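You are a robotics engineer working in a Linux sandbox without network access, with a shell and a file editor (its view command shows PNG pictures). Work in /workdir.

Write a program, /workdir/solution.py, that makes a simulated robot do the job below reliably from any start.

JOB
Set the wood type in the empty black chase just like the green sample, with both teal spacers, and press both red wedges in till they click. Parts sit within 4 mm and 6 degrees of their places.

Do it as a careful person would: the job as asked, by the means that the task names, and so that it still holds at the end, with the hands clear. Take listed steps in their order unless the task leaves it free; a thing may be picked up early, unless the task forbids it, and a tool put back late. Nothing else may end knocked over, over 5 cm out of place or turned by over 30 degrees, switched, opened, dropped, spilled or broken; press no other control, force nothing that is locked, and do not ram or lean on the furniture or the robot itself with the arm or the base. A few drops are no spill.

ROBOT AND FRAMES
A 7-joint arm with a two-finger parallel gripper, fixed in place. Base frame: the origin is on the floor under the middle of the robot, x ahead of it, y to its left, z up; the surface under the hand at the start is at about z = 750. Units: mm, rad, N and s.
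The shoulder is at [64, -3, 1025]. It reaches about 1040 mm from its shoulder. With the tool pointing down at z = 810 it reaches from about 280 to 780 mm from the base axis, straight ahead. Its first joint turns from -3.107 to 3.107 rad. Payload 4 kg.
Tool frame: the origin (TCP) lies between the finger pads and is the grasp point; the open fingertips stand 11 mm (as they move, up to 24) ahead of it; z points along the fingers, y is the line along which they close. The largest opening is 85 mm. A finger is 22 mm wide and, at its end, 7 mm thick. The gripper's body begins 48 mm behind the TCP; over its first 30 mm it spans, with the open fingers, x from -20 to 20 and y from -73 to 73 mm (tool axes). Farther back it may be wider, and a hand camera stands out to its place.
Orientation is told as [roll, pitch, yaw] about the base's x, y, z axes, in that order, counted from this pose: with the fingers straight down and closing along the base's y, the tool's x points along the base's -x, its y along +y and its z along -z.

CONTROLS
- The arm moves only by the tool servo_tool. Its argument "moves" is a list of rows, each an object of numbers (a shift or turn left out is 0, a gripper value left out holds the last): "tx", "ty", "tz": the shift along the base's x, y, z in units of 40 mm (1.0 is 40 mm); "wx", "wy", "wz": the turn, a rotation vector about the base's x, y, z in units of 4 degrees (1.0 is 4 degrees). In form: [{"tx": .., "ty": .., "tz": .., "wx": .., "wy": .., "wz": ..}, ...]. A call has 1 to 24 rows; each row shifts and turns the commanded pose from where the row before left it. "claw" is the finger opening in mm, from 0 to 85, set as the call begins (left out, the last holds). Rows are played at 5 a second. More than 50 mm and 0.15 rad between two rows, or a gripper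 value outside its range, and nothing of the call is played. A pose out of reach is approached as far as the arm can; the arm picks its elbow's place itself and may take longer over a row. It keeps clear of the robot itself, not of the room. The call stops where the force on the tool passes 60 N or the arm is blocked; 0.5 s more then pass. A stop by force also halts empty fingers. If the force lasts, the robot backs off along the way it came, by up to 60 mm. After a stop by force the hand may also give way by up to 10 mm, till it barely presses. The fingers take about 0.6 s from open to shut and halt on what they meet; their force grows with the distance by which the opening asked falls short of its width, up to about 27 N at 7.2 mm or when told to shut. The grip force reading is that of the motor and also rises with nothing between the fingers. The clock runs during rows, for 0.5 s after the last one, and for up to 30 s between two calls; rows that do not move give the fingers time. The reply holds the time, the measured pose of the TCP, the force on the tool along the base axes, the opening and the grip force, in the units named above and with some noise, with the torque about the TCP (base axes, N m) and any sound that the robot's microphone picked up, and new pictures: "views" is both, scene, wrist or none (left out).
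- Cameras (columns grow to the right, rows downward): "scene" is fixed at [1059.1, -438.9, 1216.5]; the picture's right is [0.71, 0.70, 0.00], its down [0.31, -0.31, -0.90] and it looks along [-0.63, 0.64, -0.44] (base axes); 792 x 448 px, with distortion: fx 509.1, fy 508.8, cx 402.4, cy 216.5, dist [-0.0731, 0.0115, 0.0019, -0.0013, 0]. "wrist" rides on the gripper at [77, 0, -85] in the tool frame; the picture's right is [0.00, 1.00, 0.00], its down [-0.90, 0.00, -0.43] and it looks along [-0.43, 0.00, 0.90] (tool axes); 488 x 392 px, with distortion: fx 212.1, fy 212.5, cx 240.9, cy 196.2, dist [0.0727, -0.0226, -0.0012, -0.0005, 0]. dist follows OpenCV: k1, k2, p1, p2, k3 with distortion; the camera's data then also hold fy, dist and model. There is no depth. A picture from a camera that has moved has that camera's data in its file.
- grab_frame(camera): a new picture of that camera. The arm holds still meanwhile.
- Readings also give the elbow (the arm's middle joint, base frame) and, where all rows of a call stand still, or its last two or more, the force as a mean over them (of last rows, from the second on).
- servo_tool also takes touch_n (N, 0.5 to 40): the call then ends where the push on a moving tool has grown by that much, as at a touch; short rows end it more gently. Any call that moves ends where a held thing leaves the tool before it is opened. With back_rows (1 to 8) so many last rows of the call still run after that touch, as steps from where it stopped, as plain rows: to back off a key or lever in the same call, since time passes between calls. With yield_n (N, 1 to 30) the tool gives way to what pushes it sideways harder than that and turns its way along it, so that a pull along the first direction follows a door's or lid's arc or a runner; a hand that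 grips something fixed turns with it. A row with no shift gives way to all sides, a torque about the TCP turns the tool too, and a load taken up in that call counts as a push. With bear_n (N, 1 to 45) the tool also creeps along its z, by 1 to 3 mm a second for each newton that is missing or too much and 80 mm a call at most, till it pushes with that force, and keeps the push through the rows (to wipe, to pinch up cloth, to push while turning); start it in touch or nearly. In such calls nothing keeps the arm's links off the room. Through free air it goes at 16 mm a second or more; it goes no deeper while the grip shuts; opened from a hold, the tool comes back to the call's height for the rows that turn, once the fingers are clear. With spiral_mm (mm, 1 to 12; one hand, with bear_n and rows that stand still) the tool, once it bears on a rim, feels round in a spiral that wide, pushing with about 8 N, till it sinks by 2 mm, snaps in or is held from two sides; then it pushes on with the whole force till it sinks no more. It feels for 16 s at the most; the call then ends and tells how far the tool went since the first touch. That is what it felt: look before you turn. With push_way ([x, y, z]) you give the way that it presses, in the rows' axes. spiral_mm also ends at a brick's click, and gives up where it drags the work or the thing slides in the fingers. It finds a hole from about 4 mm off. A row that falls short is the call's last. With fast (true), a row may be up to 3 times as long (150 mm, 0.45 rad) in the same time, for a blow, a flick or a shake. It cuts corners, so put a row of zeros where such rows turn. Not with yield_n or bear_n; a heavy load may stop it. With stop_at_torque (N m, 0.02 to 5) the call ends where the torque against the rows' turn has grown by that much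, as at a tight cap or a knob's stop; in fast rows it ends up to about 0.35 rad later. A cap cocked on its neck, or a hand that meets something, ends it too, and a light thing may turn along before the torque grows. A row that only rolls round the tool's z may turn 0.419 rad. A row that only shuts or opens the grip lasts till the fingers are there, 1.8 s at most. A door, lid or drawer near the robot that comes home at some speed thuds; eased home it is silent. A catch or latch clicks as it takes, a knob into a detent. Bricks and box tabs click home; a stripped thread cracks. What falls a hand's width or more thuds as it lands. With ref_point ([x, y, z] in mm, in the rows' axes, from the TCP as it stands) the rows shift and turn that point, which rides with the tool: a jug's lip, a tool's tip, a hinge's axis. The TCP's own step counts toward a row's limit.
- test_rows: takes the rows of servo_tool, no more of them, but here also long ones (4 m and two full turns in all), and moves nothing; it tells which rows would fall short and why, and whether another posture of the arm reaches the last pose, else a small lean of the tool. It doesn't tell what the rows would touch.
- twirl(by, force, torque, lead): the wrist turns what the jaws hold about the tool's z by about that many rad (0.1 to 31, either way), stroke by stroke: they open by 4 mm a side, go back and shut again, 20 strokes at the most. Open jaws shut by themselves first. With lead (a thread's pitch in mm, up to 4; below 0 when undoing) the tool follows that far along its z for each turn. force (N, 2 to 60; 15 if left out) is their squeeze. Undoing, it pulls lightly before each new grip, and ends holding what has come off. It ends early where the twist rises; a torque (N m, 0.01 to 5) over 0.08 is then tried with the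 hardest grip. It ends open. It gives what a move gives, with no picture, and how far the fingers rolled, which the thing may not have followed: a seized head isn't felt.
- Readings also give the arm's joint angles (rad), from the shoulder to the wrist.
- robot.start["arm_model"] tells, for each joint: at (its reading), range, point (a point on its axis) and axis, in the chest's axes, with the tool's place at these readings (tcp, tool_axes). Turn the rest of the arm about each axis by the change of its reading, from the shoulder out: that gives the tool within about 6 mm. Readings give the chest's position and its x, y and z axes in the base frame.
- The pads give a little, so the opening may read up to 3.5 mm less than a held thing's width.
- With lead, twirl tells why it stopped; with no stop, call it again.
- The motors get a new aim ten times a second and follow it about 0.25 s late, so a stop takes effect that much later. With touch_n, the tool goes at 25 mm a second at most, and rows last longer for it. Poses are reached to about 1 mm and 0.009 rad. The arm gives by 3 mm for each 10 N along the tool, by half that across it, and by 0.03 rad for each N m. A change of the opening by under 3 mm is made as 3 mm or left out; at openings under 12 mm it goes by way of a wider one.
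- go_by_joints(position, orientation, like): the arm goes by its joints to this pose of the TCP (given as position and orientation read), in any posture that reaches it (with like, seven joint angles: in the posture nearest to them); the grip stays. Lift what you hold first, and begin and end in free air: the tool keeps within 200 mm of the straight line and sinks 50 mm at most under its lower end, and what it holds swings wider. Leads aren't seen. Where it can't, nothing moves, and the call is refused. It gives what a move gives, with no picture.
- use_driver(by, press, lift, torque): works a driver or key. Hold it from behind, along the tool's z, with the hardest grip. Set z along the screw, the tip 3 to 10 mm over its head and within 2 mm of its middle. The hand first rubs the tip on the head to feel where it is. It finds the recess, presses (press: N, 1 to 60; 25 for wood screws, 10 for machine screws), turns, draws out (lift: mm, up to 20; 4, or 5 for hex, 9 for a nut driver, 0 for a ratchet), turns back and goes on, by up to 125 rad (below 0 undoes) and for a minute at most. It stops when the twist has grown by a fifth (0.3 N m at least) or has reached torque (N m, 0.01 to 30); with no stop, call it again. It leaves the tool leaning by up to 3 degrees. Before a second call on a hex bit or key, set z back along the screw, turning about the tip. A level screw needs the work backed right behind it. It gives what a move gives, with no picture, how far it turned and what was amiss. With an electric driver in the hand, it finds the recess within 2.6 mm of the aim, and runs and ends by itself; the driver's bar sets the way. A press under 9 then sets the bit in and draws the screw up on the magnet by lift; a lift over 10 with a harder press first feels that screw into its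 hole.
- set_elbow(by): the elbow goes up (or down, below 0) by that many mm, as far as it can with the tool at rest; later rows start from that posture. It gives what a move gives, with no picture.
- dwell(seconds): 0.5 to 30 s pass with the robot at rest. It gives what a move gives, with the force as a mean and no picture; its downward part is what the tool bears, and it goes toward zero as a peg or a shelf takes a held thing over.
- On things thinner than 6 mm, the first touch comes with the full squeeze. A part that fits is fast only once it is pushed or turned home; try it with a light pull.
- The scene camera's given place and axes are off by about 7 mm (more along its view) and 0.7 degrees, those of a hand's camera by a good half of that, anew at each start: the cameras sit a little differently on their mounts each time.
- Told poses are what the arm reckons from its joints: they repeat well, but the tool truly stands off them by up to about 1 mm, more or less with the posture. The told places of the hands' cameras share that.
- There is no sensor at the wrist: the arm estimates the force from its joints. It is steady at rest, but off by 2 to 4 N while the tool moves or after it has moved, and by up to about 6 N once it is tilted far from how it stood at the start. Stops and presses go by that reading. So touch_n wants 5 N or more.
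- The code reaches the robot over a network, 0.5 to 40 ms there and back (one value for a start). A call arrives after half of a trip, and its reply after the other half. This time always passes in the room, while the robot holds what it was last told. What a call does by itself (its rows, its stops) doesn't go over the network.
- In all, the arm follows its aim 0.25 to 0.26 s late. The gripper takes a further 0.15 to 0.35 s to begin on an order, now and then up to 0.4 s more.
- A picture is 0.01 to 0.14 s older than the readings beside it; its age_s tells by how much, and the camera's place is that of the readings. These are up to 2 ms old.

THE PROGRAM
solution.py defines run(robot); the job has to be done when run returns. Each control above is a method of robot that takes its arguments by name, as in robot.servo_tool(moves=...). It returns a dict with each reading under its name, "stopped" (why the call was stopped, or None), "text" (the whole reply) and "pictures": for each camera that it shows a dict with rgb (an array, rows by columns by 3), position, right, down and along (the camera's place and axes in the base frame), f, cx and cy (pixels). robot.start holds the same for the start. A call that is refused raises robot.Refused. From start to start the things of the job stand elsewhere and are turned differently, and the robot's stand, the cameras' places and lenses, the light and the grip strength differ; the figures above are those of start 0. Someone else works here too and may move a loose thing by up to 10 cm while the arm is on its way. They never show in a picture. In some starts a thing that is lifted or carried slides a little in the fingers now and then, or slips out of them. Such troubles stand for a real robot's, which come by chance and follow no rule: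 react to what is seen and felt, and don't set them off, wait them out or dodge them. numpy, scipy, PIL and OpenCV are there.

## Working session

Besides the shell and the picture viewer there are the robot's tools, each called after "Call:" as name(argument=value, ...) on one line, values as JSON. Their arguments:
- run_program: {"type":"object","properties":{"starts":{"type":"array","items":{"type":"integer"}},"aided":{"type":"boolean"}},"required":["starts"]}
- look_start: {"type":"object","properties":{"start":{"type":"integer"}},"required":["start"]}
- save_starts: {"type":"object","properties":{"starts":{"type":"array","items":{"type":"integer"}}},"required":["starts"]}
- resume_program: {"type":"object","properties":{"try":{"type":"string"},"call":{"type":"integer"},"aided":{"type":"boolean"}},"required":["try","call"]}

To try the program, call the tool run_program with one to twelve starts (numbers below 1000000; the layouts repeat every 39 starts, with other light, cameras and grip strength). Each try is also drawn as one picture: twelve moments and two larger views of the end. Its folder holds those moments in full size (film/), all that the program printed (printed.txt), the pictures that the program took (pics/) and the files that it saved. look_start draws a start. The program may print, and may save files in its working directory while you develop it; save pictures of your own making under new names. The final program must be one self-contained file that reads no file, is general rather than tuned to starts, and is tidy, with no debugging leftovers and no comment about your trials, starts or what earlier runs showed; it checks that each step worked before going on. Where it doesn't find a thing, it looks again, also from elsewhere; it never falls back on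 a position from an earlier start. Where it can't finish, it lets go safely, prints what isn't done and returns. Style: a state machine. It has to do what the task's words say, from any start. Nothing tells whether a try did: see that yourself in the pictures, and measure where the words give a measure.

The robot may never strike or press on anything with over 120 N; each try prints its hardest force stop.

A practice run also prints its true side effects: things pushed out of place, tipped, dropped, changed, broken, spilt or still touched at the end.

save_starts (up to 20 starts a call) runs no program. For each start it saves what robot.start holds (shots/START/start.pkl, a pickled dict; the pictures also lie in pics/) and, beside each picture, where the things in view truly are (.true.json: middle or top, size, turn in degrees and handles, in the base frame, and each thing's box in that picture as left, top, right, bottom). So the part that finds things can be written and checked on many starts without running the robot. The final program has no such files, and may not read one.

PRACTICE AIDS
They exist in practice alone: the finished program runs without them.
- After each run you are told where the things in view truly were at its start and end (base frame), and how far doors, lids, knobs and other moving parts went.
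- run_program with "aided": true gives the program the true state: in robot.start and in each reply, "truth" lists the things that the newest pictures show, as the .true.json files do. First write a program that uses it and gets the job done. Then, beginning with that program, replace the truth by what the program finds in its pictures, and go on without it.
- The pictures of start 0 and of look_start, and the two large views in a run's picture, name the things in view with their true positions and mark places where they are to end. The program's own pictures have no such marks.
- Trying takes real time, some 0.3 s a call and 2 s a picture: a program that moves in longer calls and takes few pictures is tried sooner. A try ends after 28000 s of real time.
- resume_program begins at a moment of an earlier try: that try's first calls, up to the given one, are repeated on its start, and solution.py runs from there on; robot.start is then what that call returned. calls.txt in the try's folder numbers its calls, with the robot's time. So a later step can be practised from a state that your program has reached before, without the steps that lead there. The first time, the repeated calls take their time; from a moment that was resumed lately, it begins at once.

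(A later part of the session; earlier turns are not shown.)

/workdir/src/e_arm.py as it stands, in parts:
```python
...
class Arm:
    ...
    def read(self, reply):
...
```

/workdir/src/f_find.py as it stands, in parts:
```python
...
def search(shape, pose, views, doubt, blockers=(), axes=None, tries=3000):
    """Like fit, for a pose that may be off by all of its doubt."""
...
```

```bash
cd /workdir; for s in 80 84 87; do echo "##### $s"; n=$(grep -n "== locate stick" runs/018_start$s/debug.txt | head -1 | cut -d: -f1); tail -n +$n runs/018_start$s/debug.txt | grep -v "^ hunt\|^spot\|^==\|^snap\|^chase" | sed 's/; the commanded pose.*None t/ t/' | cut -c1-170 | head -100; done
```

```text
##### 80
measure stick 1 flat sup 1.00 1.00 184 worst 1.00 col 1.00 d [0.3 0.8 -0.0 -0.0 0.0 0.2]
plan 0.00 True 29.80 [-8.0 0.0 39.2 0.0 0.0 0.0] [562.4 270.2 755.0 0.0 0.0 -63.1]
measure stick 2 flat sup 0.98 0.99 366 worst 1.00 col 1.00 d [0.1 -0.0 0.0 -0.0 0.0 -0.0]
grip 14.00 [-0.3 -0.5 -0.4 -0.1 0.2 0.3] [-0.9 -0.1 2.0]
TROUBLE forced roll
measure stick 4 flat sup 0.88 0.89 1133 worst 0.72 col 0.99 d [0.1 0.3 -0.0 4.4 -0.1 -0.0]
plan -0.43 False 27.00 [27.8 26.8 10.0 5.6 -124.6 -124.6] [648.5 0.8 756.9 52.4 90.7 90.7]
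measure stick 5 flat sup 0.79 0.80 1305 worst 0.70 col 1.00 d [-0.1 -0.1 0.2 0.0 -0.1 -0.0]
grip 19.90 [0.4 0.3 -0.8 0.3 0.2 0.1] [-0.8 -0.5 0.5]
in_hand stick 0.94 0.95 128 [-3.2 -0.5 3.2 -0.0 -0.0 0.0]
set_down [-1.0 -1.6 0.8 0.2 -0.1 0.0] None [-0.7 0.5 0.6]
measure stick 1 flat sup 1.00 1.00 173 worst 1.00 col 1.00 d [0.9 -0.0 -0.3 -0.0 0.6 -0.0]
plan -2.66 False 36.00 [23.8 20.9 10.0 38.0 104.0 104.0] [652.2 65.8 854.4 0.0 -90.0 0.0]
measure stick 2 flat sup 0.85 0.87 347 worst 0.99 col 1.00 d [0.0 -0.2 0.5 -0.0 -0.3 0.0]
grip 19.90 [-0.3 0.2 -0.3 -0.0 0.1 0.3] [-0.8 -0.9 1.4]
in_hand stick 0.88 0.74 204 [-0.0 0.3 1.4 -0.3 0.2 -0.3]
set_down [-0.6 -0.8 -1.1 0.1 0.1 -0.3] None [-0.6 -0.7 1.0]
measure stick 1 flat sup 1.00 1.00 31 worst 1.00 col 0.97 d [-0.0 0.8 0.6 -0.1 -0.0 0.0]
plan -2.76 False 29.80 [123.6 0.0 10.0 127.3 0.0 127.3] [649.3 72.9 854.4 35.2 -84.9 35.2]
measure stick 2 flat sup 0.98 0.98 236 worst 0.99 col 1.00 d [0.0 0.3 -0.1 0.6 -0.0 -0.1]
grip 14.00 [1.1 -0.2 -0.3 -0.1 -0.1 0.1] [-0.7 -1.0 1.7]
in_hand stick 0.99 0.33 203 [-1.4 -0.1 0.2 0.7 0.4 -0.3]
set_down [-0.0 -0.8 -0.4 0.1 -0.0 -0.2] None [-0.6 -0.1 2.3]
measure stick 1 flat sup 1.00 1.00 35 worst 0.97 col 0.97 d [-0.0 -0.2 0.3 -1.3 -0.0 -0.0]
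plan -1.19 False 29.80 [26.9 0.0 26.3 0.0 49.9 0.0] [657.2 5.8 750.0 0.0 0.0 120.0]
measure stick 2 flat sup 0.97 0.99 236 worst 0.89 col 1.00 d [0.1 -0.2 -0.6 1.4 -0.0 0.1]
grip 14.00 [-0.8 0.5 -0.2 -0.1 -0.3 0.1] [-1.1 -1.0 0.3]
in_hand stick 0.91 0.95 137 [0.0 1.5 2.5 0.0 0.1 0.1]
set_down [0.7 -0.1 -1.3 -0.1 -0.1 -0.2] None [-0.4 -1.5 0.3]
measure stick 1 flat sup 1.00 1.00 182 worst 1.00 col 1.00 d [0.7 -0.3 -0.0 -0.0 0.0 0.1]
plan 0.00 True 29.80 [-8.0 0.0 39.2 0.0 0.0 0.0] [562.7 270.1 754.7 -0.0 0.3 -63.2]
measure stick 2 flat sup 1.00 1.00 366 worst 1.00 col 1.00 d [-0.0 0.2 -0.1 0.0 0.0 -0.1]
grip 14.00 [0.3 0.1 0.4 0.0 0.1 0.3] [-0.1 0.3 1.4]
in_hand stick 0.93 0.65 151 [-2.3 -0.2 2.6 0.0 -0.1 0.0]
drop 0
leg [6.2 -3.9 20.4 0.2 -2.9 0.4] [-0.2 -0.6 -1.3] None [-1.0 -0.1 1.1]
leg [7.1 -1.8 18.8 0.1 -2.9 -0.1] [-1.0 -0.1 0.3] None [-1.4 -0.8 0.9]
REPLY stopped in row 8: the force on the tool changed by as much as was asked t 315.10 [559.0 274.9 799.3] 14.00
leg [6.3 -2.2 4.1 -0.3 -2.9 -0.2] [-0.4 -0.2 -3.0] None [-0.5 -0.5 1.7]
REPLY stopped in row 6: the force on the tool changed by as much as was asked t 317.60 [556.5 280.0 796.6] 14.00
leg [0.5 -2.0 1.4 -0.1 -2.6 -0.2] [-3.6 -0.1 -0.3] None [-0.1 -1.9 0.3]
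leg [0.6 0.1 1.9 -0.3 -3.0 -0.1] [-3.5 0.3 -0.7] None [-0.4 -5.8 1.0]
measure stick 1 flat sup 0.93 0.97 182 worst 0.97 col 1.00 d [0.4 0.3 1.3 -0.0 0.1 0.3]
seat stick 1.57 [0.4 0.3 1.3 -0.0 0.1 0.3]
measure stick 1 FREE sup 0.87 0.95 262 worst 0.95 col 1.00 d [0.4 0.9 -0.4 1.3 0.5 0.4]
seat stick 2.33 [0.4 0.9 -0.4 1.3 0.5 0.4]
##### 84
measure stick 1 flat sup 1.00 1.00 184 worst 1.00 col 1.00 d [-0.5 0.1 -0.0 -0.0 0.0 0.1]
plan 0.00 True 29.80 [-8.0 0.0 39.2 0.0 0.0 0.0] [604.8 250.0 755.0 0.0 -0.0 -23.5]
measure stick 2 flat sup 1.00 0.99 366 worst 1.00 col 1.00 d [-0.3 -0.2 -0.0 0.0 0.0 -0.0]
grip 13.90 [-0.7 0.4 -0.6 0.4 -0.1 0.1] [-0.5 -0.5 -0.2]
REPLY stopped in row 5: the held thing left the tool t 101.90 [737.0 -67.0 836.7] 0.00
TROUBLE the stick did not come up (stopped in row 5: the held thing left the tool; the commanded pose is now the measured one)
measure stick 4 flat sup 0.92 0.88 1039 worst 0.81 col 1.00 d [-0.0 -0.4 -0.4 -1.6 0.1 0.0]
plan 0.00 True 29.80 [-8.0 0.0 39.2 0.0 0.0 0.0] [604.8 250.0 755.0 0.0 -0.0 -23.5]
measure stick 5 flat sup 0.87 0.88 1221 worst 0.81 col 1.00 d [-0.0 -0.2 0.1 0.0 0.0 0.1]
grip 13.90 [-0.3 0.1 -0.7 0.1 -0.3 0.2] [-1.5 0.6 -0.4]
TROUBLE forced roll
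measure stick 4 flat sup 0.87 0.84 1134 worst 0.82 col 1.00 d [0.0 -0.7 0.2 -2.8 0.1 -0.2]
measure stick 4 flat sup 0.99 0.99 1042 worst 0.98 col 1.00 d [-0.0 -0.1 0.0 -0.4 0.0 0.1]
plan -2.28 False 36.00 [25.3 20.2 10.0 41.8 100.9 100.9] [637.5 62.9 854.4 0.0 -90.0 0.0]
measure stick 5 flat sup 0.98 0.99 1226 worst 0.97 col 1.00 d [0.3 -0.0 0.0 0.0 -0.0 -0.0]
grip 19.90 [-0.1 0.9 -0.7 0.2 0.1 0.3] [-1.6 -0.1 -1.9]
in_hand stick 0.84 0.98 204 [0.2 -0.9 1.8 -0.0 0.1 0.1]
set_down [-0.4 0.2 -0.5 0.4 -0.2 0.0] None [-2.4 0.5 -0.6]
measure stick 1 flat sup 0.91 0.97 32 worst 0.91 col 0.97 d [-0.0 1.1 0.5 0.7 -0.0 0.0]
plan -2.57 False 29.80 [123.6 0.0 10.0 127.3 0.0 127.3] [634.6 70.0 854.4 35.2 -84.9 35.2]
measure stick 2 flat sup 0.99 0.97 233 worst 0.88 col 1.00 d [-0.0 0.0 0.3 0.4 0.0 0.0]
grip 13.90 [-0.1 0.1 0.4 0.2 0.2 -0.2] [-2.3 -0.3 0.2]
in_hand stick 0.96 0.95 202 [-1.3 1.2 1.3 0.0 -0.1 0.0]
set_down [-0.7 -0.3 0.9 0.1 0.1 0.0] None [-1.5 -0.0 0.2]
measure stick 1 FREE sup 0.91 1.00 46 worst 1.00 col 1.00 d [-1.1 4.1 0.0 1.3 -0.0 -2.0]
plan -2.26 False 29.80 [26.9 0.0 26.3 0.0 49.9 0.0] [627.5 62.9 750.0 0.0 0.0 120.0]
measure stick 2 flat sup 0.98 0.98 224 worst 0.91 col 1.00 d [1.2 -3.7 -0.0 -1.8 -0.0 2.0]
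grip 13.90 [1.1 -0.3 0.7 0.3 -0.2 0.3] [-1.6 2.3 -1.0]
in_hand stick 0.91 0.93 128 [-3.9 -0.2 0.0 -0.0 -0.2 0.0]
set_down [0.6 -0.2 0.1 -0.2 0.3 -0.1] None [-3.6 0.5 1.6]
measure stick 1 flat sup 1.00 1.00 184 worst 1.00 col 1.00 d [-2.2 -0.0 0.0 -0.0 0.0 -0.2]
plan 0.00 True 29.80 [-8.0 0.0 39.2 0.0 0.0 0.0] [604.4 249.8 754.7 0.0 0.0 -23.4]
measure stick 2 flat sup 1.00 1.00 364 worst 1.00 col 1.00 d [0.1 -0.0 -0.0 0.0 0.0 -0.0]
grip 13.90 [0.3 -0.3 0.8 -0.0 0.3 0.4] [-1.9 0.1 -2.2]
REPLY stopped in row 5: the held thing left the tool t 326.50 [627.0 85.3 832.7] 0.00
TROUBLE the arm did not get there (stopped in row 5: the held thing left the tool; the commanded pose is now the measured one)
measure stick 4 flat sup 0.97 0.99 1135 worst 0.89 col 1.00 d [-0.0 -0.3 0.1 -1.9 0.0 -0.0]
plan -2.50 False 36.00 [-23.8 20.9 10.0 38.0 -104.0 -104.0] [617.5 62.9 854.4 0.0 90.0 0.0]
measure stick 5 flat sup 0.97 0.98 1275 worst 0.89 col 1.00 d [-0.1 -0.0 -0.0 -0.0 0.0 -0.0]
grip 19.90 [-0.5 -0.5 -0.3 0.2 0.2 0.1] [-2.3 -0.6 -1.4]
in_hand stick 0.93 0.89 136 [-0.7 1.1 2.8 -0.0 0.0 0.1]
set_down [0.9 -0.3 0.1 -0.2 -0.3 0.1] None [-2.4 0.3 -2.3]
measure stick 1 flat sup 0.97 1.00 33 worst 0.97 col 1.00 d [0.0 2.6 -0.4 1.1 0.0 -0.0]
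plan -2.58 False 29.80 [-123.6 0.0 10.0 127.3 0.0 -127.3] [620.4 55.8 854.4 -35.2 84.9 35.2]
measure stick 2 flat sup 0.99 0.99 236 worst 0.97 col 1.00 d [0.0 -0.5 -0.0 -1.6 -0.0 -0.1]
grip 13.90 [0.5 -0.0 0.2 0.1 0.1 0.0] [-2.1 0.5 0.8]
in_hand stick 0.94 0.95 202 [-1.5 0.5 0.6 0.3 -0.1 -0.1]
set_down [1.0 -0.2 -0.6 0.2 -0.1 -0.1] None [-2.4 0.4 -1.2]
measure stick 1 flat sup 0.94 0.97 32 worst 0.94 col 1.00 d [0.0 0.4 0.3 0.1 0.0 -0.0]
plan -2.19 False 29.80 [-26.9 0.0 -6.3 -0.0 -130.1 -0.0] [627.5 62.9 770.0 155.9 -90.0 -0.0]
measure stick 2 flat sup 0.97 0.98 222 worst 0.91 col 1.00 d [-0.0 0.6 0.2 0.6 -0.0 0.0]
grip 13.90 [-0.5 -0.1 -0.4 0.0 0.0 0.3] [-3.1 1.5 1.3]
in_hand stick 0.87 0.92 132 [2.5 0.1 0.0 -0.1 0.1 0.1]
REPLY stopped in row 16: the force on the tool changed by as much as was asked t 459.80 [612.9 89.0 776.6] 13.90
set_down [-1.4 -0.4 -2.0 0.5 -0.3 -0.1] None [-3.3 0.8 -0.4]
measure stick 1 flat sup 1.00 1.00 173 worst 1.00 col 1.00 d [12.7 0.4 0.0 0.0 -0.0 -0.2]
plan 0.00 True 29.80 [-8.0 0.0 39.2 0.0 0.0 0.0] [604.8 249.9 754.8 0.0 0.0 -23.4]
measure stick 2 flat sup 1.00 1.00 353 worst 1.00 col 1.00 d [0.0 0.0 0.1 0.0 -0.0 -0.0]
grip 13.90 [0.2 0.1 0.2 -0.1 0.1 0.2] [-2.9 0.6 0.2]
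in_hand stick 0.90 0.75 136 [-0.4 -0.6 -0.8 -0.0 0.3 0.2]
drop 0
leg [6.4 -3.0 19.3 -0.1 -2.8 0.0] [-0.4 0.6 -0.2] None [-2.2 0.6 -0.6]
leg [5.5 -0.8 18.2 0.2 -2.4 0.0] [0.3 0.9 0.7] None [-1.9 1.4 -1.6]
REPLY stopped in row 7: the force on the tool changed by as much as was asked t 496.00 [600.0 250.8 799.5] 13.90
leg [5.8 -1.6 6.7 -0.1 -2.9 0.0] [0.0 0.2 -5.6] None [-2.1 1.9 -0.2]
TROUBLE the stick met something on its way in
in_hand stick 0.78 0.78 136 [-0.2 0.0 -0.3 -0.0 0.0 0.1]
drop 0
leg [6.2 -3.8 17.6 -0.4 -2.9 0.1] [-0.0 0.0 1.5] None [-1.5 -0.1 -1.0]
leg [5.6 -1.6 18.6 0.3 -2.7 0.1] [0.4 -0.0 0.3] None [-1.5 0.6 -1.4]
REPLY stopped in row 7: the force on the tool changed by as much as was asked t 508.00 [599.8 251.5 799.6] 13.90
leg [5.1 -0.8 7.0 0.3 -2.7 0.1] [0.6 0.8 -6.1] None [-2.9 0.6 -0.2]
TROUBLE the stick met something on its way in
in_hand stick 0.83 0.94 136 [2.5 0.5 0.4 0.0 -0.2 -0.2]
REPLY stopped in row 15: the force on the tool changed by as much as was asked t 523.80 [631.8 58.2 788.8] 13.90
set_down [-0.3 -1.5 0.3 -0.1 0.2 -0.1] None [-1.9 1.3 1.2]
measure stick 1 flat sup 1.00 1.00 184 worst 1.00 col 1.00 d [-0.3 -0.4 0.1 -0.0 0.0 0.1]
plan 0.00 True 29.80 [-8.0 0.0 39.2 0.0 0.0 0.0] [604.7 249.9 754.8 0.0 0.0 -23.4]
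measure stick 2 flat sup 0.97 0.98 364 worst 1.00 col 1.00 d [0.1 0.3 -0.0 -0.0 0.0 0.0]
grip 13.90 [0.5 -0.6 -1.7 0.1 -0.0 0.2] [-3.0 0.7 1.0]
REPLY stopped in row 3: the held thing left the tool t 546.70 [631.0 72.9 832.5] 0.00
TROUBLE the arm did not get there (stopped in row 3: the held thing left the tool; the commanded pose is now the measured one)
measure stick 4 flat sup 0.98 0.98 1042 worst 0.96 col 0.99 d [-0.0 0.0 -0.1 0.6 -0.0 0.1]
plan -2.58 False 36.00 [23.8 20.9 10.0 38.0 104.0 104.0] [637.5 62.9 854.4 0.0 -90.0 0.0]
measure stick 5 flat sup 0.99 0.99 1218 worst 0.97 col 1.00 d [0.0 -0.0 0.2 0.0 -0.1 -0.0]
grip 19.90 [-0.7 0.8 0.4 -0.0 -0.3 0.2] [-3.4 -0.7 -1.5]
in_hand stick 0.83 0.90 204 [1.9 -0.6 0.1 -0.1 0.5 0.3]
set_down [-0.6 1.2 0.8 0.0 0.3 -0.0] None [-2.8 -2.1 -0.9]
measure stick 1 FREE sup 0.50 1.00 204 worst 1.00 col 1.00 d [-1.9 2.4 -3.2 -1.0 -2.5 -0.8]
plan -2.59 False 29.80 [123.6 0.0 10.0 127.3 0.0 127.3] [634.6 70.0 854.4 35.2 -84.9 35.2]
measure stick 2 flat sup 0.98 0.79 250 worst 0.91 col 1.00 d [2.1 -1.5 4.4 2.1 2.5 0.8]
grip 13.90 [0.0 -0.3 -1.3 -0.1 0.1 0.3] [-1.0 -0.5 -0.5]
in_hand stick 0.97 0.91 202 [-0.8 1.0 1.1 0.1 -0.1 0.0]
set_down [-0.2 0.6 0.6 -0.1 0.2 -0.2] None [-2.4 -0.1 2.9]
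measure stick 1 FREE sup 0.91 1.00 204 worst 1.00 col 1.00 d [-1.6 3.0 -3.6 0.9 -2.3 -1.4]
plan -2.12 False 29.80 [26.9 0.0 26.3 0.0 49.9 0.0] [627.5 62.9 750.0 0.0 0.0 120.0]
measure stick 2 flat sup 0.97 0.99 204 worst 0.94 col 1.00 d [1.8 -2.4 3.8 -1.5 2.3 1.4]
grip 13.90 [-1.0 -0.8 0.2 -0.1 0.3 0.0] [-1.6 1.6 -0.9]
in_hand stick 0.92 0.94 130 [-2.1 -0.2 -0.0 -0.1 -0.4 0.1]
set_down [-0.1 0.1 0.4 0.2 0.6 -0.2] None [-4.3 0.1 2.6]
##### 87
measure stick 1 flat sup 1.00 1.00 184 worst 1.00 col 1.00 d [-0.4 -0.4 0.1 -0.0 0.0 -0.1]
plan 0.00 True 29.80 [-8.0 0.0 39.2 0.0 0.0 0.0] [525.1 233.0 755.0 -0.0 -0.0 -38.4]
measure stick 2 flat sup 1.00 1.00 366 worst 1.00 col 1.00 d [0.3 0.3 -0.1 0.0 0.0 -0.0]
grip 14.10 [-0.3 0.2 -0.2 -0.4 -0.0 -0.1] [-0.0 0.2 0.9]
TROUBLE forced roll
measure stick 4 flat sup 0.86 0.86 1148 worst 0.76 col 1.00 d [-0.1 0.1 0.1 0.8 -0.1 0.0]
plan -1.03 False 36.00 [8.0 25.9 10.0 0.0 127.3 127.3] [545.4 69.0 756.9 52.4 90.7 90.7]
measure stick 5 flat sup 0.77 0.81 1332 worst 0.75 col 1.00 d [-0.5 -0.0 0.0 0.0 0.0 -0.0]
grip 20.00 [0.4 -0.1 -0.3 -0.3 0.0 0.0] [0.1 0.2 1.7]
in_hand stick 0.97 0.94 152 [-0.9 0.7 2.3 -0.1 -0.0 -0.1]
set_down [-0.9 0.6 0.3 -0.2 0.2 -0.4] None [-0.9 0.9 5.3]
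measure stick 1 flat sup 1.00 1.00 183 worst 1.00 col 1.00 d [0.4 0.0 -0.7 -0.0 0.2 -0.0]
plan -1.72 False 36.00 [25.3 20.2 10.0 41.8 100.9 100.9] [684.0 -31.0 854.4 0.0 -90.0 0.0]
measure stick 2 flat sup 0.76 0.69 356 worst 0.99 col 1.00 d [0.1 -0.1 0.8 -0.0 -0.3 0.0]
grip 20.00 [-0.2 -0.3 -0.5 0.1 0.1 0.1] [-0.6 -1.0 2.5]
in_hand stick 0.92 0.86 204 [-0.4 0.1 0.5 -0.2 0.3 -0.2]
set_down [0.1 0.7 -0.1 0.1 0.0 -0.1] None [-3.2 0.1 4.1]
measure stick 1 FREE sup 0.88 0.99 204 worst 0.99 col 0.97 d [-0.5 -0.8 -4.0 1.1 -2.5 0.8]
plan -1.94 False 29.80 [123.6 0.0 10.0 127.3 0.0 127.3] [682.7 -26.0 854.4 23.5 -87.8 23.5]
measure stick 2 flat sup 0.94 0.87 235 worst 0.88 col 0.97 d [0.8 1.3 4.6 -1.0 2.5 -0.9]
grip 14.10 [0.5 -0.4 -0.3 -0.2 -0.1 -0.2] [-0.8 -0.3 1.5]
REPLY stopped in row 5: the held thing left the tool t 228.60 [674.1 -30.2 1052.7] 0.00
TROUBLE the arm did not get there (stopped in row 5: the held thing left the tool; the commanded pose is now the measured one)
measure stick 1 flat sup 0.94 1.00 32 worst 0.94 col 1.00 d [-0.0 -2.5 1.7 -10.4 -0.0 -0.0]
plan -1.94 False 29.80 [123.6 0.0 10.0 127.3 0.0 127.3] [682.7 -26.0 854.4 23.5 -87.8 23.5]
measure stick 2 flat sup 0.96 0.99 235 worst 0.94 col 1.00 d [0.0 0.1 0.2 0.2 -0.0 -0.0]
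grip 14.10 [0.1 -0.2 0.8 -0.2 0.3 0.3] [-0.6 -0.9 2.9]
in_hand stick 1.00 0.43 202 [-0.8 0.2 -0.0 0.3 0.4 -0.1]
set_down [-0.7 0.4 -1.1 -0.1 -0.1 0.1] None [-1.5 -1.5 2.5]
measure stick 1 flat sup 0.91 0.91 32 worst 0.91 col 0.97 d [-0.0 -0.8 1.5 0.5 -0.0 -0.0]
plan -0.80 False 29.80 [26.9 0.0 26.3 0.0 49.9 0.0] [704.0 29.0 750.0 -0.0 -0.0 -120.0]
measure stick 2 flat sup 0.94 0.93 216 worst 0.91 col 1.00 d [0.0 0.3 0.0 -0.4 0.0 0.1]
grip 14.10 [-0.4 0.3 0.3 -0.2 0.3 0.1] [0.1 1.9 1.7]
in_hand stick 0.91 0.89 134 [-0.8 0.5 0.3 0.4 0.4 -0.3]
set_down [-0.6 -1.0 -0.5 0.3 0.0 0.4] None [0.9 2.0 1.6]
measure stick 1 flat sup 1.00 1.00 184 worst 1.00 col 1.00 d [-1.0 0.2 0.1 -0.0 0.0 -0.2]
plan 0.00 True 29.80 [-8.0 0.0 39.2 0.0 0.0 0.0] [525.1 232.9 755.2 -0.2 0.0 -38.3]
measure stick 2 flat sup 0.96 0.99 366 worst 1.00 col 0.99 d [0.3 0.2 -0.1 0.0 0.0 -0.1]
grip 14.10 [0.2 -0.4 -0.3 0.1 -0.3 0.2] [-1.1 -1.1 3.7]
in_hand stick 0.95 0.47 148 [0.0 0.7 0.8 -0.0 -0.3 -0.3]
drop 0
leg [6.5 -3.5 18.4 0.4 -2.8 0.3] [-0.4 -0.3 0.7] None [0.2 -0.8 1.9]
leg [6.2 -1.8 19.5 -0.1 -3.0 -0.2] [-0.1 0.1 -0.4] None [-1.3 -1.0 0.7]
REPLY stopped in row 7: the force on the tool changed by as much as was asked t 485.60 [520.7 234.8 802.4] 14.10
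leg [5.7 -1.5 8.8 -0.3 -2.7 0.2] [-0.1 0.5 -7.8] None [-0.2 -0.3 2.7]
TROUBLE the stick met something on its way in
in_hand stick 0.95 0.45 148 [-0.8 0.2 1.8 -0.0 -0.5 0.2]
drop 0
leg [5.9 -3.6 18.3 -0.2 -2.4 0.0] [-0.1 0.0 0.6] None [0.5 -0.2 1.5]
leg [6.2 -1.9 18.8 -0.1 -2.8 0.0] [-0.1 -0.0 0.2] None [-1.1 -0.7 1.1]
REPLY stopped in row 7: the force on the tool changed by as much as was asked t 497.60 [521.0 234.7 802.3] 14.10
leg [6.7 -1.0 7.0 0.3 -3.1 -0.2] [-0.6 0.6 -5.9] None [-1.1 -0.4 3.4]
TROUBLE the stick met something on its way in
in_hand stick 0.86 0.92 150 [0.6 -0.1 0.6 -0.0 -0.3 -0.1]
REPLY stopped in row 13: the force on the tool changed by as much as was asked t 512.20 [681.3 -34.5 797.5] 14.10
set_down [-0.2 -0.0 5.0 -0.2 -0.2 -0.1] None [-0.5 -0.2 2.4]
measure stick 1 flat sup 0.96 1.00 184 worst 0.97 col 1.00 d [-0.1 -0.8 0.0 -0.0 0.0 0.2]
plan 0.00 True 29.80 [-8.0 0.0 39.2 0.0 0.0 0.0] [525.2 233.2 755.2 -0.5 0.0 -38.6]
measure stick 2 FREE sup 0.88 1.00 366 worst 1.00 col 1.00 d [1.5 0.2 6.9 0.1 -3.1 -0.1]
grip 14.10 [0.6 -0.0 -1.0 -0.1 -0.3 -0.1] [-1.3 -0.2 3.0]
in_hand stick 0.96 0.44 150 [-0.7 0.8 3.1 0.0 -0.2 -0.1]
drop 0
leg [5.6 -3.7 19.0 0.4 -2.9 0.4] [0.6 -0.5 0.0] None [-0.6 -0.6 2.0]
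leg [5.8 -2.2 18.9 -0.2 -2.5 -0.1] [-0.0 -0.2 0.0] None [-0.9 -0.4 1.1]
REPLY stopped in row 8: the force on the tool changed by as much as was asked t 557.20 [520.4 234.9 801.2] 14.10
leg [6.6 -1.6 5.0 -0.2 -3.5 -0.0] [-0.2 0.3 -3.9] None [-0.7 -0.6 2.1]
TROUBLE the stick met something on its way in
in_hand stick 0.97 0.44 152 [0.9 -0.2 1.6 0.0 0.0 -0.0]
drop 0
leg [5.9 -3.2 19.2 0.2 -2.8 0.1] [0.2 0.1 -0.2] None [-1.8 0.5 2.8]
leg [5.7 -1.6 19.3 0.2 -2.7 0.1] [0.2 -0.0 -0.3] None [-1.6 -0.4 1.5]
leg [6.5 -1.0 3.4 -0.2 -3.2 -0.5] [-0.3 1.0 -2.3] None [-2.4 -1.1 4.8]
REPLY stopped in row 4: the force on the tool changed by as much as was asked t 570.90 [519.0 236.8 801.0] 14.10
leg [3.9 -1.3 3.2 0.2 -3.1 0.0] [-6.8 0.4 -1.8] None [-1.3 0.7 5.6]
REPLY stopped in row 4: the force on the tool changed by as much as was asked t 573.00 [516.0 239.6 799.9] 14.10
leg [-0.3 -0.4 2.3 0.1 -2.8 -0.1] [-2.7 -0.5 -1.2] None [-0.2 -0.3 0.5]
measure stick 1 flat sup 0.99 0.99 182 worst 0.99 col 1.00 d [0.3 0.1 0.8 -0.0 0.2 0.1]
seat stick 1.15 [0.3 0.1 0.8 -0.0 0.2 0.1]
measure stick 1 flat sup 0.90 0.95 185 worst 0.89 col 1.00 d [-0.1 0.1 -0.1 -0.0 -0.0 0.1]
seat stick 0.24 [-0.1 0.1 -0.1 -0.0 -0.0 0.1]
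```

```bash
cd /workdir; cat > tmp/slips.py <<'EOF'
import glob,sys,re,collections
C=collections.defaultdict(lambda:[0,0])
for d in sorted(sum((glob.glob('/workdir/runs/'+g) for g in sys.argv[1:]),[])):
    try: L=open(d+'/debug.txt').read().split('\n')
    except: continue
    kind=None; row=[]; fin=None
    for l in L:
        if l.startswith('== '): kind=l.split()[2]
        if l.startswith('plan '): fin=l.split()[2]
        if l.startswith('grip '):
            key=('letter' if len(kind)==1 else kind,fin); C[key][0]+=1; row.append(kind[:2]+('' if fin=='True' else '~'))
        if l.startswith('in_hand'):
            m=re.findall(r'\[(.*?)\]',l)
            if m and float(m[-1].split()[2])>2: row[-1]+='(%s)'%m[-1].split()[2]
        if l.startswith('REPLY') and 'left the tool' in l: C[key][1]+=1; row[-1]+='!!r'+re.search(r'row (\d+)',l).group(1)
    print(d.split('/')[-1],' '.join(row))
for k in sorted(C,key=str): print(k,C[k])
EOF
python tmp/slips.py '015*' '017*' '018*'
```

```text
015_start78 S N E E D R(6.1) A G bl(2.9) st we~(2.1) we~(2.3) we we~(2.2) we
015_start79 S S N(2.4) N E E E D(4.7) D(3.5) R R A G bl st we~ we~(6.8) we we~!!r4 we~(2.3) we(2.6)
015_start80 S N E D R(2.8) R R R R R R R R R
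015_start81 S N E D D D D(6.0)!!r3 D~(2.2) D R R A G bl(5.3) st we~ we we~ we~(2.8) we
015_start82 S N E(3.7) E(5.9) E E E E D(5.1) D R A G bl(2.1) st(6.5) st!!r8
015_start83 S N E D!!r4 D R R A G bl st!!r23 st st st st st st st
015_start84 S(3.7) N E E!!r4 E!!r9 E!!r15 E E E(3.2) E(3.6) E!!r13 E(2.8)
015_start85 S N E~ E E D~ D R A G(4.2) bl st(2.6) we~ we~ we we~ we~ we(6.7) we(2.4) we
015_start86 S N E D R R A G bl(3.8) st
015_start87 S N E E D(2.7) R R A G(3.0) bl st(3.5) st we~(2.2)
015_start88 S N(4.0) E(2.6) D R A G(4.8) bl bl st we~ we we~ we~ we
015_start89 S(2.3) N E!!r11 E D R(3.3) A G bl(3.3) st we~(2.1) we we we~(2.4) we~ we
017_start80 S N E D D~(4.3) D~ D R R~ R~(3.3) R A A G bl~ bl st(2.7) we~ we~ we we we we we~ we~(3.0) we
017_start82 S S~ S N N E D R R A A G G bl bl st st we~ we~ we we~ we~ we
017_start84 S S~ S~!!r18
017_start87 S S N N~ N~(2.5) N E E~ E~ E~ E~(3.2) E~ E~ E~ E~ E~ E~ E~ E D D~ D~ D~ D R R A A~ A G bl st st!!r14
018_start80 st st~(3.2) st~ st~ st~(2.5) st(2.6)
018_start84 st!!r5 st st~ st~ st~ st!!r5 st~(2.8) st~ st~ st st!!r3 st~ st~ st~ st!!r3
018_start87 st st~(2.3) st~ st~!!r5 st~ st~ st st(3.1)
('block', 'False') [1, 0]
('block', 'True') [15, 0]
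('letter', 'False') [27, 1]
('letter', 'True') [157, 7]
('stick', 'False') [18, 1]
('stick', 'True') [35, 7]
('wedge', 'False') [29, 1]
('wedge', 'True') [22, 0]
```

```bash
cd /workdir; n=$(grep -n "== locate E" runs/017_start87/debug.txt | head -1 | cut -d: -f1); m=$(grep -n "== locate R" runs/017_start87/debug.txt | head -1 | cut -d: -f1); sed -n "$n,${m}p" runs/017_start87/debug.txt | grep "^plan\|^measure [ED]\|^TROUB\|^grip\|^set_down\|^in_hand\|^snap" | awk '/^snap/{s=$2;next}{print s,$0}' | cut -c1-150 | head -90
```

```text
44 measure E 1 flat sup 0.98 0.98 186 worst 0.98 col 1.00 d [0.1 0.1 0.0 0.0 -0.0 0.0]
44 plan 0.27 True 58.00 [4.5 0.0 34.0 0.0 0.0 0.0] [511.1 280.3 754.4 0.1 0.0 -38.5]
45 measure E 2 flat sup 0.87 0.87 424 worst 0.85 col 1.00 d [0.0 0.3 -0.1 0.0 0.0 -0.2]
45 grip 42.00 [-0.7 -0.6 -0.6 0.0 0.1 0.1] [-0.5 0.2 1.5]
45 TROUBLE forced drop
49 measure E 4 flat sup 0.71 0.77 867 worst 0.65 col 1.00 d [0.9 0.0 -0.3 -0.3 -2.6 -0.4]
49 plan -0.93 False 28.00 [23.3 -4.5 11.5 69.3 69.3 69.3] [571.9 85.1 760.5 58.1 -75.7 58.1]
50 measure E 5 flat sup 0.67 0.66 1089 worst 0.69 col 1.00 d [0.0 -0.1 0.2 -0.9 -0.0 0.0]
50 grip 23.10 [0.9 0.3 -0.1 0.3 -0.3 -0.1] [-0.6 -0.7 2.6]
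51 in_hand E 0.71 1.00 212 [0.7 0.6 -0.9 0.2 -0.5 -0.2]
51 set_down [2.6 0.4 -0.7 -0.2 -0.1 -0.1] None [-1.2 0.7 3.4]
53 measure E 1 FREE sup 0.59 0.81 224 worst 0.81 col 1.00 d [2.9 0.6 -1.5 0.1 -4.7 5.0]
53 plan -1.76 False 58.00 [21.4 0.0 11.5 0.0 90.0 0.0] [571.9 85.1 760.5 58.1 -75.7 58.1]
54 measure E 2 flat sup 0.70 0.70 422 worst 0.63 col 1.00 d [-2.7 1.4 0.9 0.4 4.7 -5.1]
54 grip 42.00 [-0.3 -0.4 -0.3 -0.1 -0.1 0.3] [-0.3 -0.2 2.8]
55 in_hand E 0.67 1.00 238 [0.0 0.1 -0.3 0.0 0.0 -0.1]
55 set_down [0.7 -0.0 0.8 0.1 0.5 0.3] None [-1.0 -0.6 2.8]
56 measure E 1 FREE sup 0.60 0.84 216 worst 0.84 col 1.00 d [1.9 0.6 -0.4 0.4 -4.0 -3.3]
56 plan -1.73 False 58.00 [21.4 0.0 11.5 0.0 90.0 0.0] [571.9 85.1 760.5 58.1 -75.7 58.1]
57 measure E 2 flat sup 0.67 0.72 421 worst 0.58 col 1.00 d [-1.9 -0.6 0.8 0.1 4.0 3.3]
57 grip 42.00 [-0.4 -0.1 0.9 0.2 -0.0 0.2] [-1.2 -0.2 3.0]
58 in_hand E 0.74 1.00 238 [-0.1 -0.2 -1.1 -0.1 -0.3 0.1]
58 set_down [-0.0 -0.9 -0.9 -0.1 -0.2 0.2] None [-1.2 0.1 3.5]
59 measure E 1 FREE sup 0.57 0.81 224 worst 0.83 col 1.00 d [2.4 -0.2 -0.2 0.1 -3.8 5.9]
59 plan -1.71 False 58.00 [21.4 0.0 11.5 0.0 90.0 0.0] [571.9 85.1 760.5 58.1 -75.7 58.1]
60 measure E 2 flat sup 0.67 0.69 421 worst 0.54 col 1.00 d [-2.3 1.1 0.9 0.6 3.7 -5.9]
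60 grip 42.00 [0.3 0.1 -0.7 -0.1 0.1 -0.1] [-0.7 0.2 2.0]
61 in_hand E 0.75 1.00 238 [-0.1 -0.1 3.2 -0.1 -1.1 -0.1]
61 set_down [-0.8 0.3 -0.6 -0.2 -0.4 0.1] None [-0.9 -0.5 1.4]
62 measure E 1 FREE sup 0.58 0.84 215 worst 0.84 col 1.00 d [1.8 0.4 -0.4 0.7 -3.9 -2.2]
62 plan -1.74 False 58.00 [21.4 0.0 11.5 0.0 90.0 0.0] [571.9 85.1 760.5 58.1 -75.7 58.1]
63 measure E 2 flat sup 0.69 0.72 420 worst 0.57 col 1.00 d [-1.8 -0.4 0.8 -0.0 3.9 2.2]
63 grip 42.00 [-0.4 0.4 -0.6 -0.1 -0.4 0.2] [-0.8 -0.3 1.2]
64 in_hand E 0.71 1.00 238 [0.2 0.1 1.0 -0.2 -0.2 0.0]
64 set_down [-0.4 -0.7 0.0 -0.2 0.0 0.0] None [-1.6 -0.5 3.3]
65 measure E 1 FREE sup 0.52 0.80 216 worst 0.81 col 1.00 d [1.7 -0.5 -0.1 -0.0 -3.8 4.3]
65 plan -1.74 False 58.00 [21.4 0.0 11.5 0.0 90.0 0.0] [571.9 85.1 760.5 58.1 -75.7 58.1]
66 measure E 2 flat sup 0.68 0.68 420 worst 0.53 col 1.00 d [-1.6 0.6 0.7 0.4 3.8 -4.4]
66 grip 42.00 [-0.2 -0.0 -0.7 -0.1 -0.0 0.2] [-0.6 -1.0 3.4]
67 in_hand E 0.66 1.00 238 [0.3 -0.0 0.4 -0.0 0.3 -0.1]
67 set_down [0.5 0.0 -0.9 -0.0 0.3 -0.0] None [-1.3 -1.1 2.8]
68 measure E 1 FREE sup 0.53 0.86 242 worst 0.80 col 1.00 d [3.0 1.1 -0.5 0.4 -3.7 -7.3]
68 plan -1.74 False 58.00 [21.4 0.0 11.5 0.0 90.0 0.0] [571.9 85.1 760.5 58.1 -75.7 58.1]
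69 measure E 2 flat sup 0.69 0.70 421 worst 0.53 col 1.00 d [-2.7 -1.5 0.7 -0.2 3.7 7.3]
69 grip 42.00 [-0.1 0.4 0.7 -0.1 0.3 0.0] [-0.8 -0.9 2.1]
70 in_hand E 0.67 1.00 238 [0.2 -0.0 -0.7 0.1 -0.3 -0.1]
70 set_down [0.1 -0.0 0.3 -0.3 0.0 -0.0] None [-1.2 -0.5 4.0]
71 measure E 1 FREE sup 0.62 0.83 224 worst 0.83 col 1.00 d [2.2 -0.7 -0.8 -0.2 -3.7 4.8]
71 plan -1.75 False 58.00 [21.4 0.0 11.5 0.0 90.0 0.0] [571.9 85.1 760.5 58.1 -75.7 58.1]
72 measure E 2 flat sup 0.66 0.71 420 worst 0.58 col 1.00 d [-2.2 0.8 0.7 -0.0 3.7 -4.8]
72 grip 42.00 [0.0 -0.2 0.6 0.5 -0.3 -0.1] [-0.7 -0.6 1.7]
73 in_hand E 0.73 1.00 238 [-0.3 0.1 -1.0 0.1 0.2 -0.2]
73 set_down [0.3 0.6 0.6 0.3 0.3 0.1] None [-1.3 -1.6 3.6]
74 measure E 1 FREE sup 0.56 0.84 216 worst 0.85 col 1.00 d [2.1 0.8 0.0 0.8 -3.9 -4.7]
74 plan -1.75 False 58.00 [21.4 0.0 11.5 0.0 90.0 0.0] [571.9 85.1 760.5 58.1 -75.7 58.1]
75 measure E 2 flat sup 0.65 0.71 421 worst 0.58 col 1.00 d [-1.9 -0.9 0.7 -0.2 4.0 4.7]
75 grip 42.00 [-0.4 -0.0 0.8 0.3 0.1 0.1] [0.0 -0.5 2.6]
76 in_hand E 0.70 1.00 238 [0.1 -0.1 -1.1 -0.1 -0.1 -0.1]
76 set_down [0.5 -0.6 -0.1 -0.1 -0.1 -0.2] None [-0.1 0.6 3.5]
77 measure E 1 FREE sup 0.62 0.81 216 worst 0.82 col 1.00 d [2.1 -0.5 -0.4 0.2 -3.8 4.1]
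77 plan -1.75 False 58.00 [21.4 0.0 11.5 0.0 90.0 0.0] [571.9 85.1 760.5 58.1 -75.7 58.1]
78 measure E 2 flat sup 0.70 0.70 420 worst 0.61 col 1.00 d [-2.1 0.9 0.8 0.1 3.8 -4.1]
78 grip 42.00 [0.1 0.3 0.1 -0.2 -0.1 -0.0] [-0.9 -2.4 0.8]
79 in_hand E 0.66 1.00 238 [-0.1 0.2 -0.6 0.1 -0.2 -0.3]
79 set_down [0.3 -0.5 0.4 0.0 -0.3 -0.0] None [-0.6 -1.1 4.4]
80 measure E 1 FREE sup 0.56 0.66 205 worst 0.64 col 1.00 d [-0.7 0.9 -0.8 0.7 -2.7 -10.0]
84 measure E 4 flat sup 0.80 0.79 860 worst 0.50 col 1.00 d [-0.2 -0.0 -0.0 0.1 1.1 -0.1]
84 plan -1.42 False 58.00 [-14.5 0.0 26.3 0.0 -40.2 0.0] [568.9 74.0 750.0 0.0 0.0 105.0]
85 measure E 5 flat sup 0.71 0.70 1098 worst 0.49 col 1.00 d [-0.0 -0.0 0.0 0.1 0.0 0.0]
85 grip 42.00 [0.4 0.6 -0.7 0.0 0.2 0.1] [0.9 1.5 4.0]
86 in_hand E 0.75 1.00 238 [-0.6 -0.2 -0.4 -0.3 1.1 0.3]
86 set_down [-0.8 0.7 0.7 0.1 -0.1 -0.2] None [-0.6 -0.3 4.1]
87 measure E 1 flat sup 0.96 0.94 186 worst 0.97 col 1.00 d [1.6 -0.7 0.0 0.0 0.0 0.7]
87 plan 0.27 True 58.00 [4.5 0.0 34.0 0.0 0.0 0.0] [511.5 280.0 755.5 0.0 -0.1 -38.8]
88 measure E 2 flat sup 0.95 0.96 424 worst 0.97 col 1.00 d [-0.0 0.1 0.0 0.0 0.0 0.0]
88 grip 42.00 [-0.8 0.0 -0.3 -0.1 0.1 0.3] [-0.1 -0.1 2.9]
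89 in_hand E 0.77 1.00 238 [0.6 0.8 -0.6 0.4 -0.2 0.0]
90 measure E 1 flat sup 0.75 0.75 188 worst 0.76 col 0.98 d [-0.5 0.1 0.7 -0.1 -0.0 0.2]
91 measure D 1 flat sup 0.93 0.94 208 worst 0.94 col 0.99 d [-0.3 1.0 -0.0 0.0 -0.0 -0.4]
91 plan 0.07 True 58.00 [1.5 0.0 34.0 0.0 0.0 0.0] [529.6 265.6 754.4 0.1 -0.0 -38.5]
92 measure D 2 flat sup 0.86 0.84 470 worst 0.90 col 1.00 d [0.0 0.2 -0.1 -0.0 -0.0 0.2]
92 grip 42.00 [-0.7 0.3 -0.8 0.2 -0.4 -0.1] [-0.8 -1.4 1.0]
92 TROUBLE forced drop
96 measure D 4 flat sup 0.90 0.90 685 worst 0.88 col 1.00 d [0.1 0.0 -0.4 0.3 -0.1 0.1]
96 plan -1.50 False 43.80 [0.0 0.0 -12.5 127.3 -127.3 0.0] [568.9 74.0 773.0 180.0 0.0 0.0]
97 measure D 5 flat sup 0.83 0.85 824 worst 0.88 col 1.00 d [0.0 -0.0 -0.0 -0.0 0.0 -0.2]
97 grip 27.50 [-0.1 -0.6 -0.4 -0.0 -0.0 -0.3] [-0.8 -1.1 1.9]
98 in_hand D 0.82 1.00 139 [-1.8 0.1 0.0 -0.0 -2.3 -0.2]
98 set_down [0.8 0.4 -0.8 -0.2 -0.0 0.3] None [-2.0 -0.8 5.8]
99 measure E 1 flat sup 0.92 0.92 239 worst 0.92 col 1.00 d [-0.6 -0.7 -0.1 -0.0 -0.0 0.4]
```

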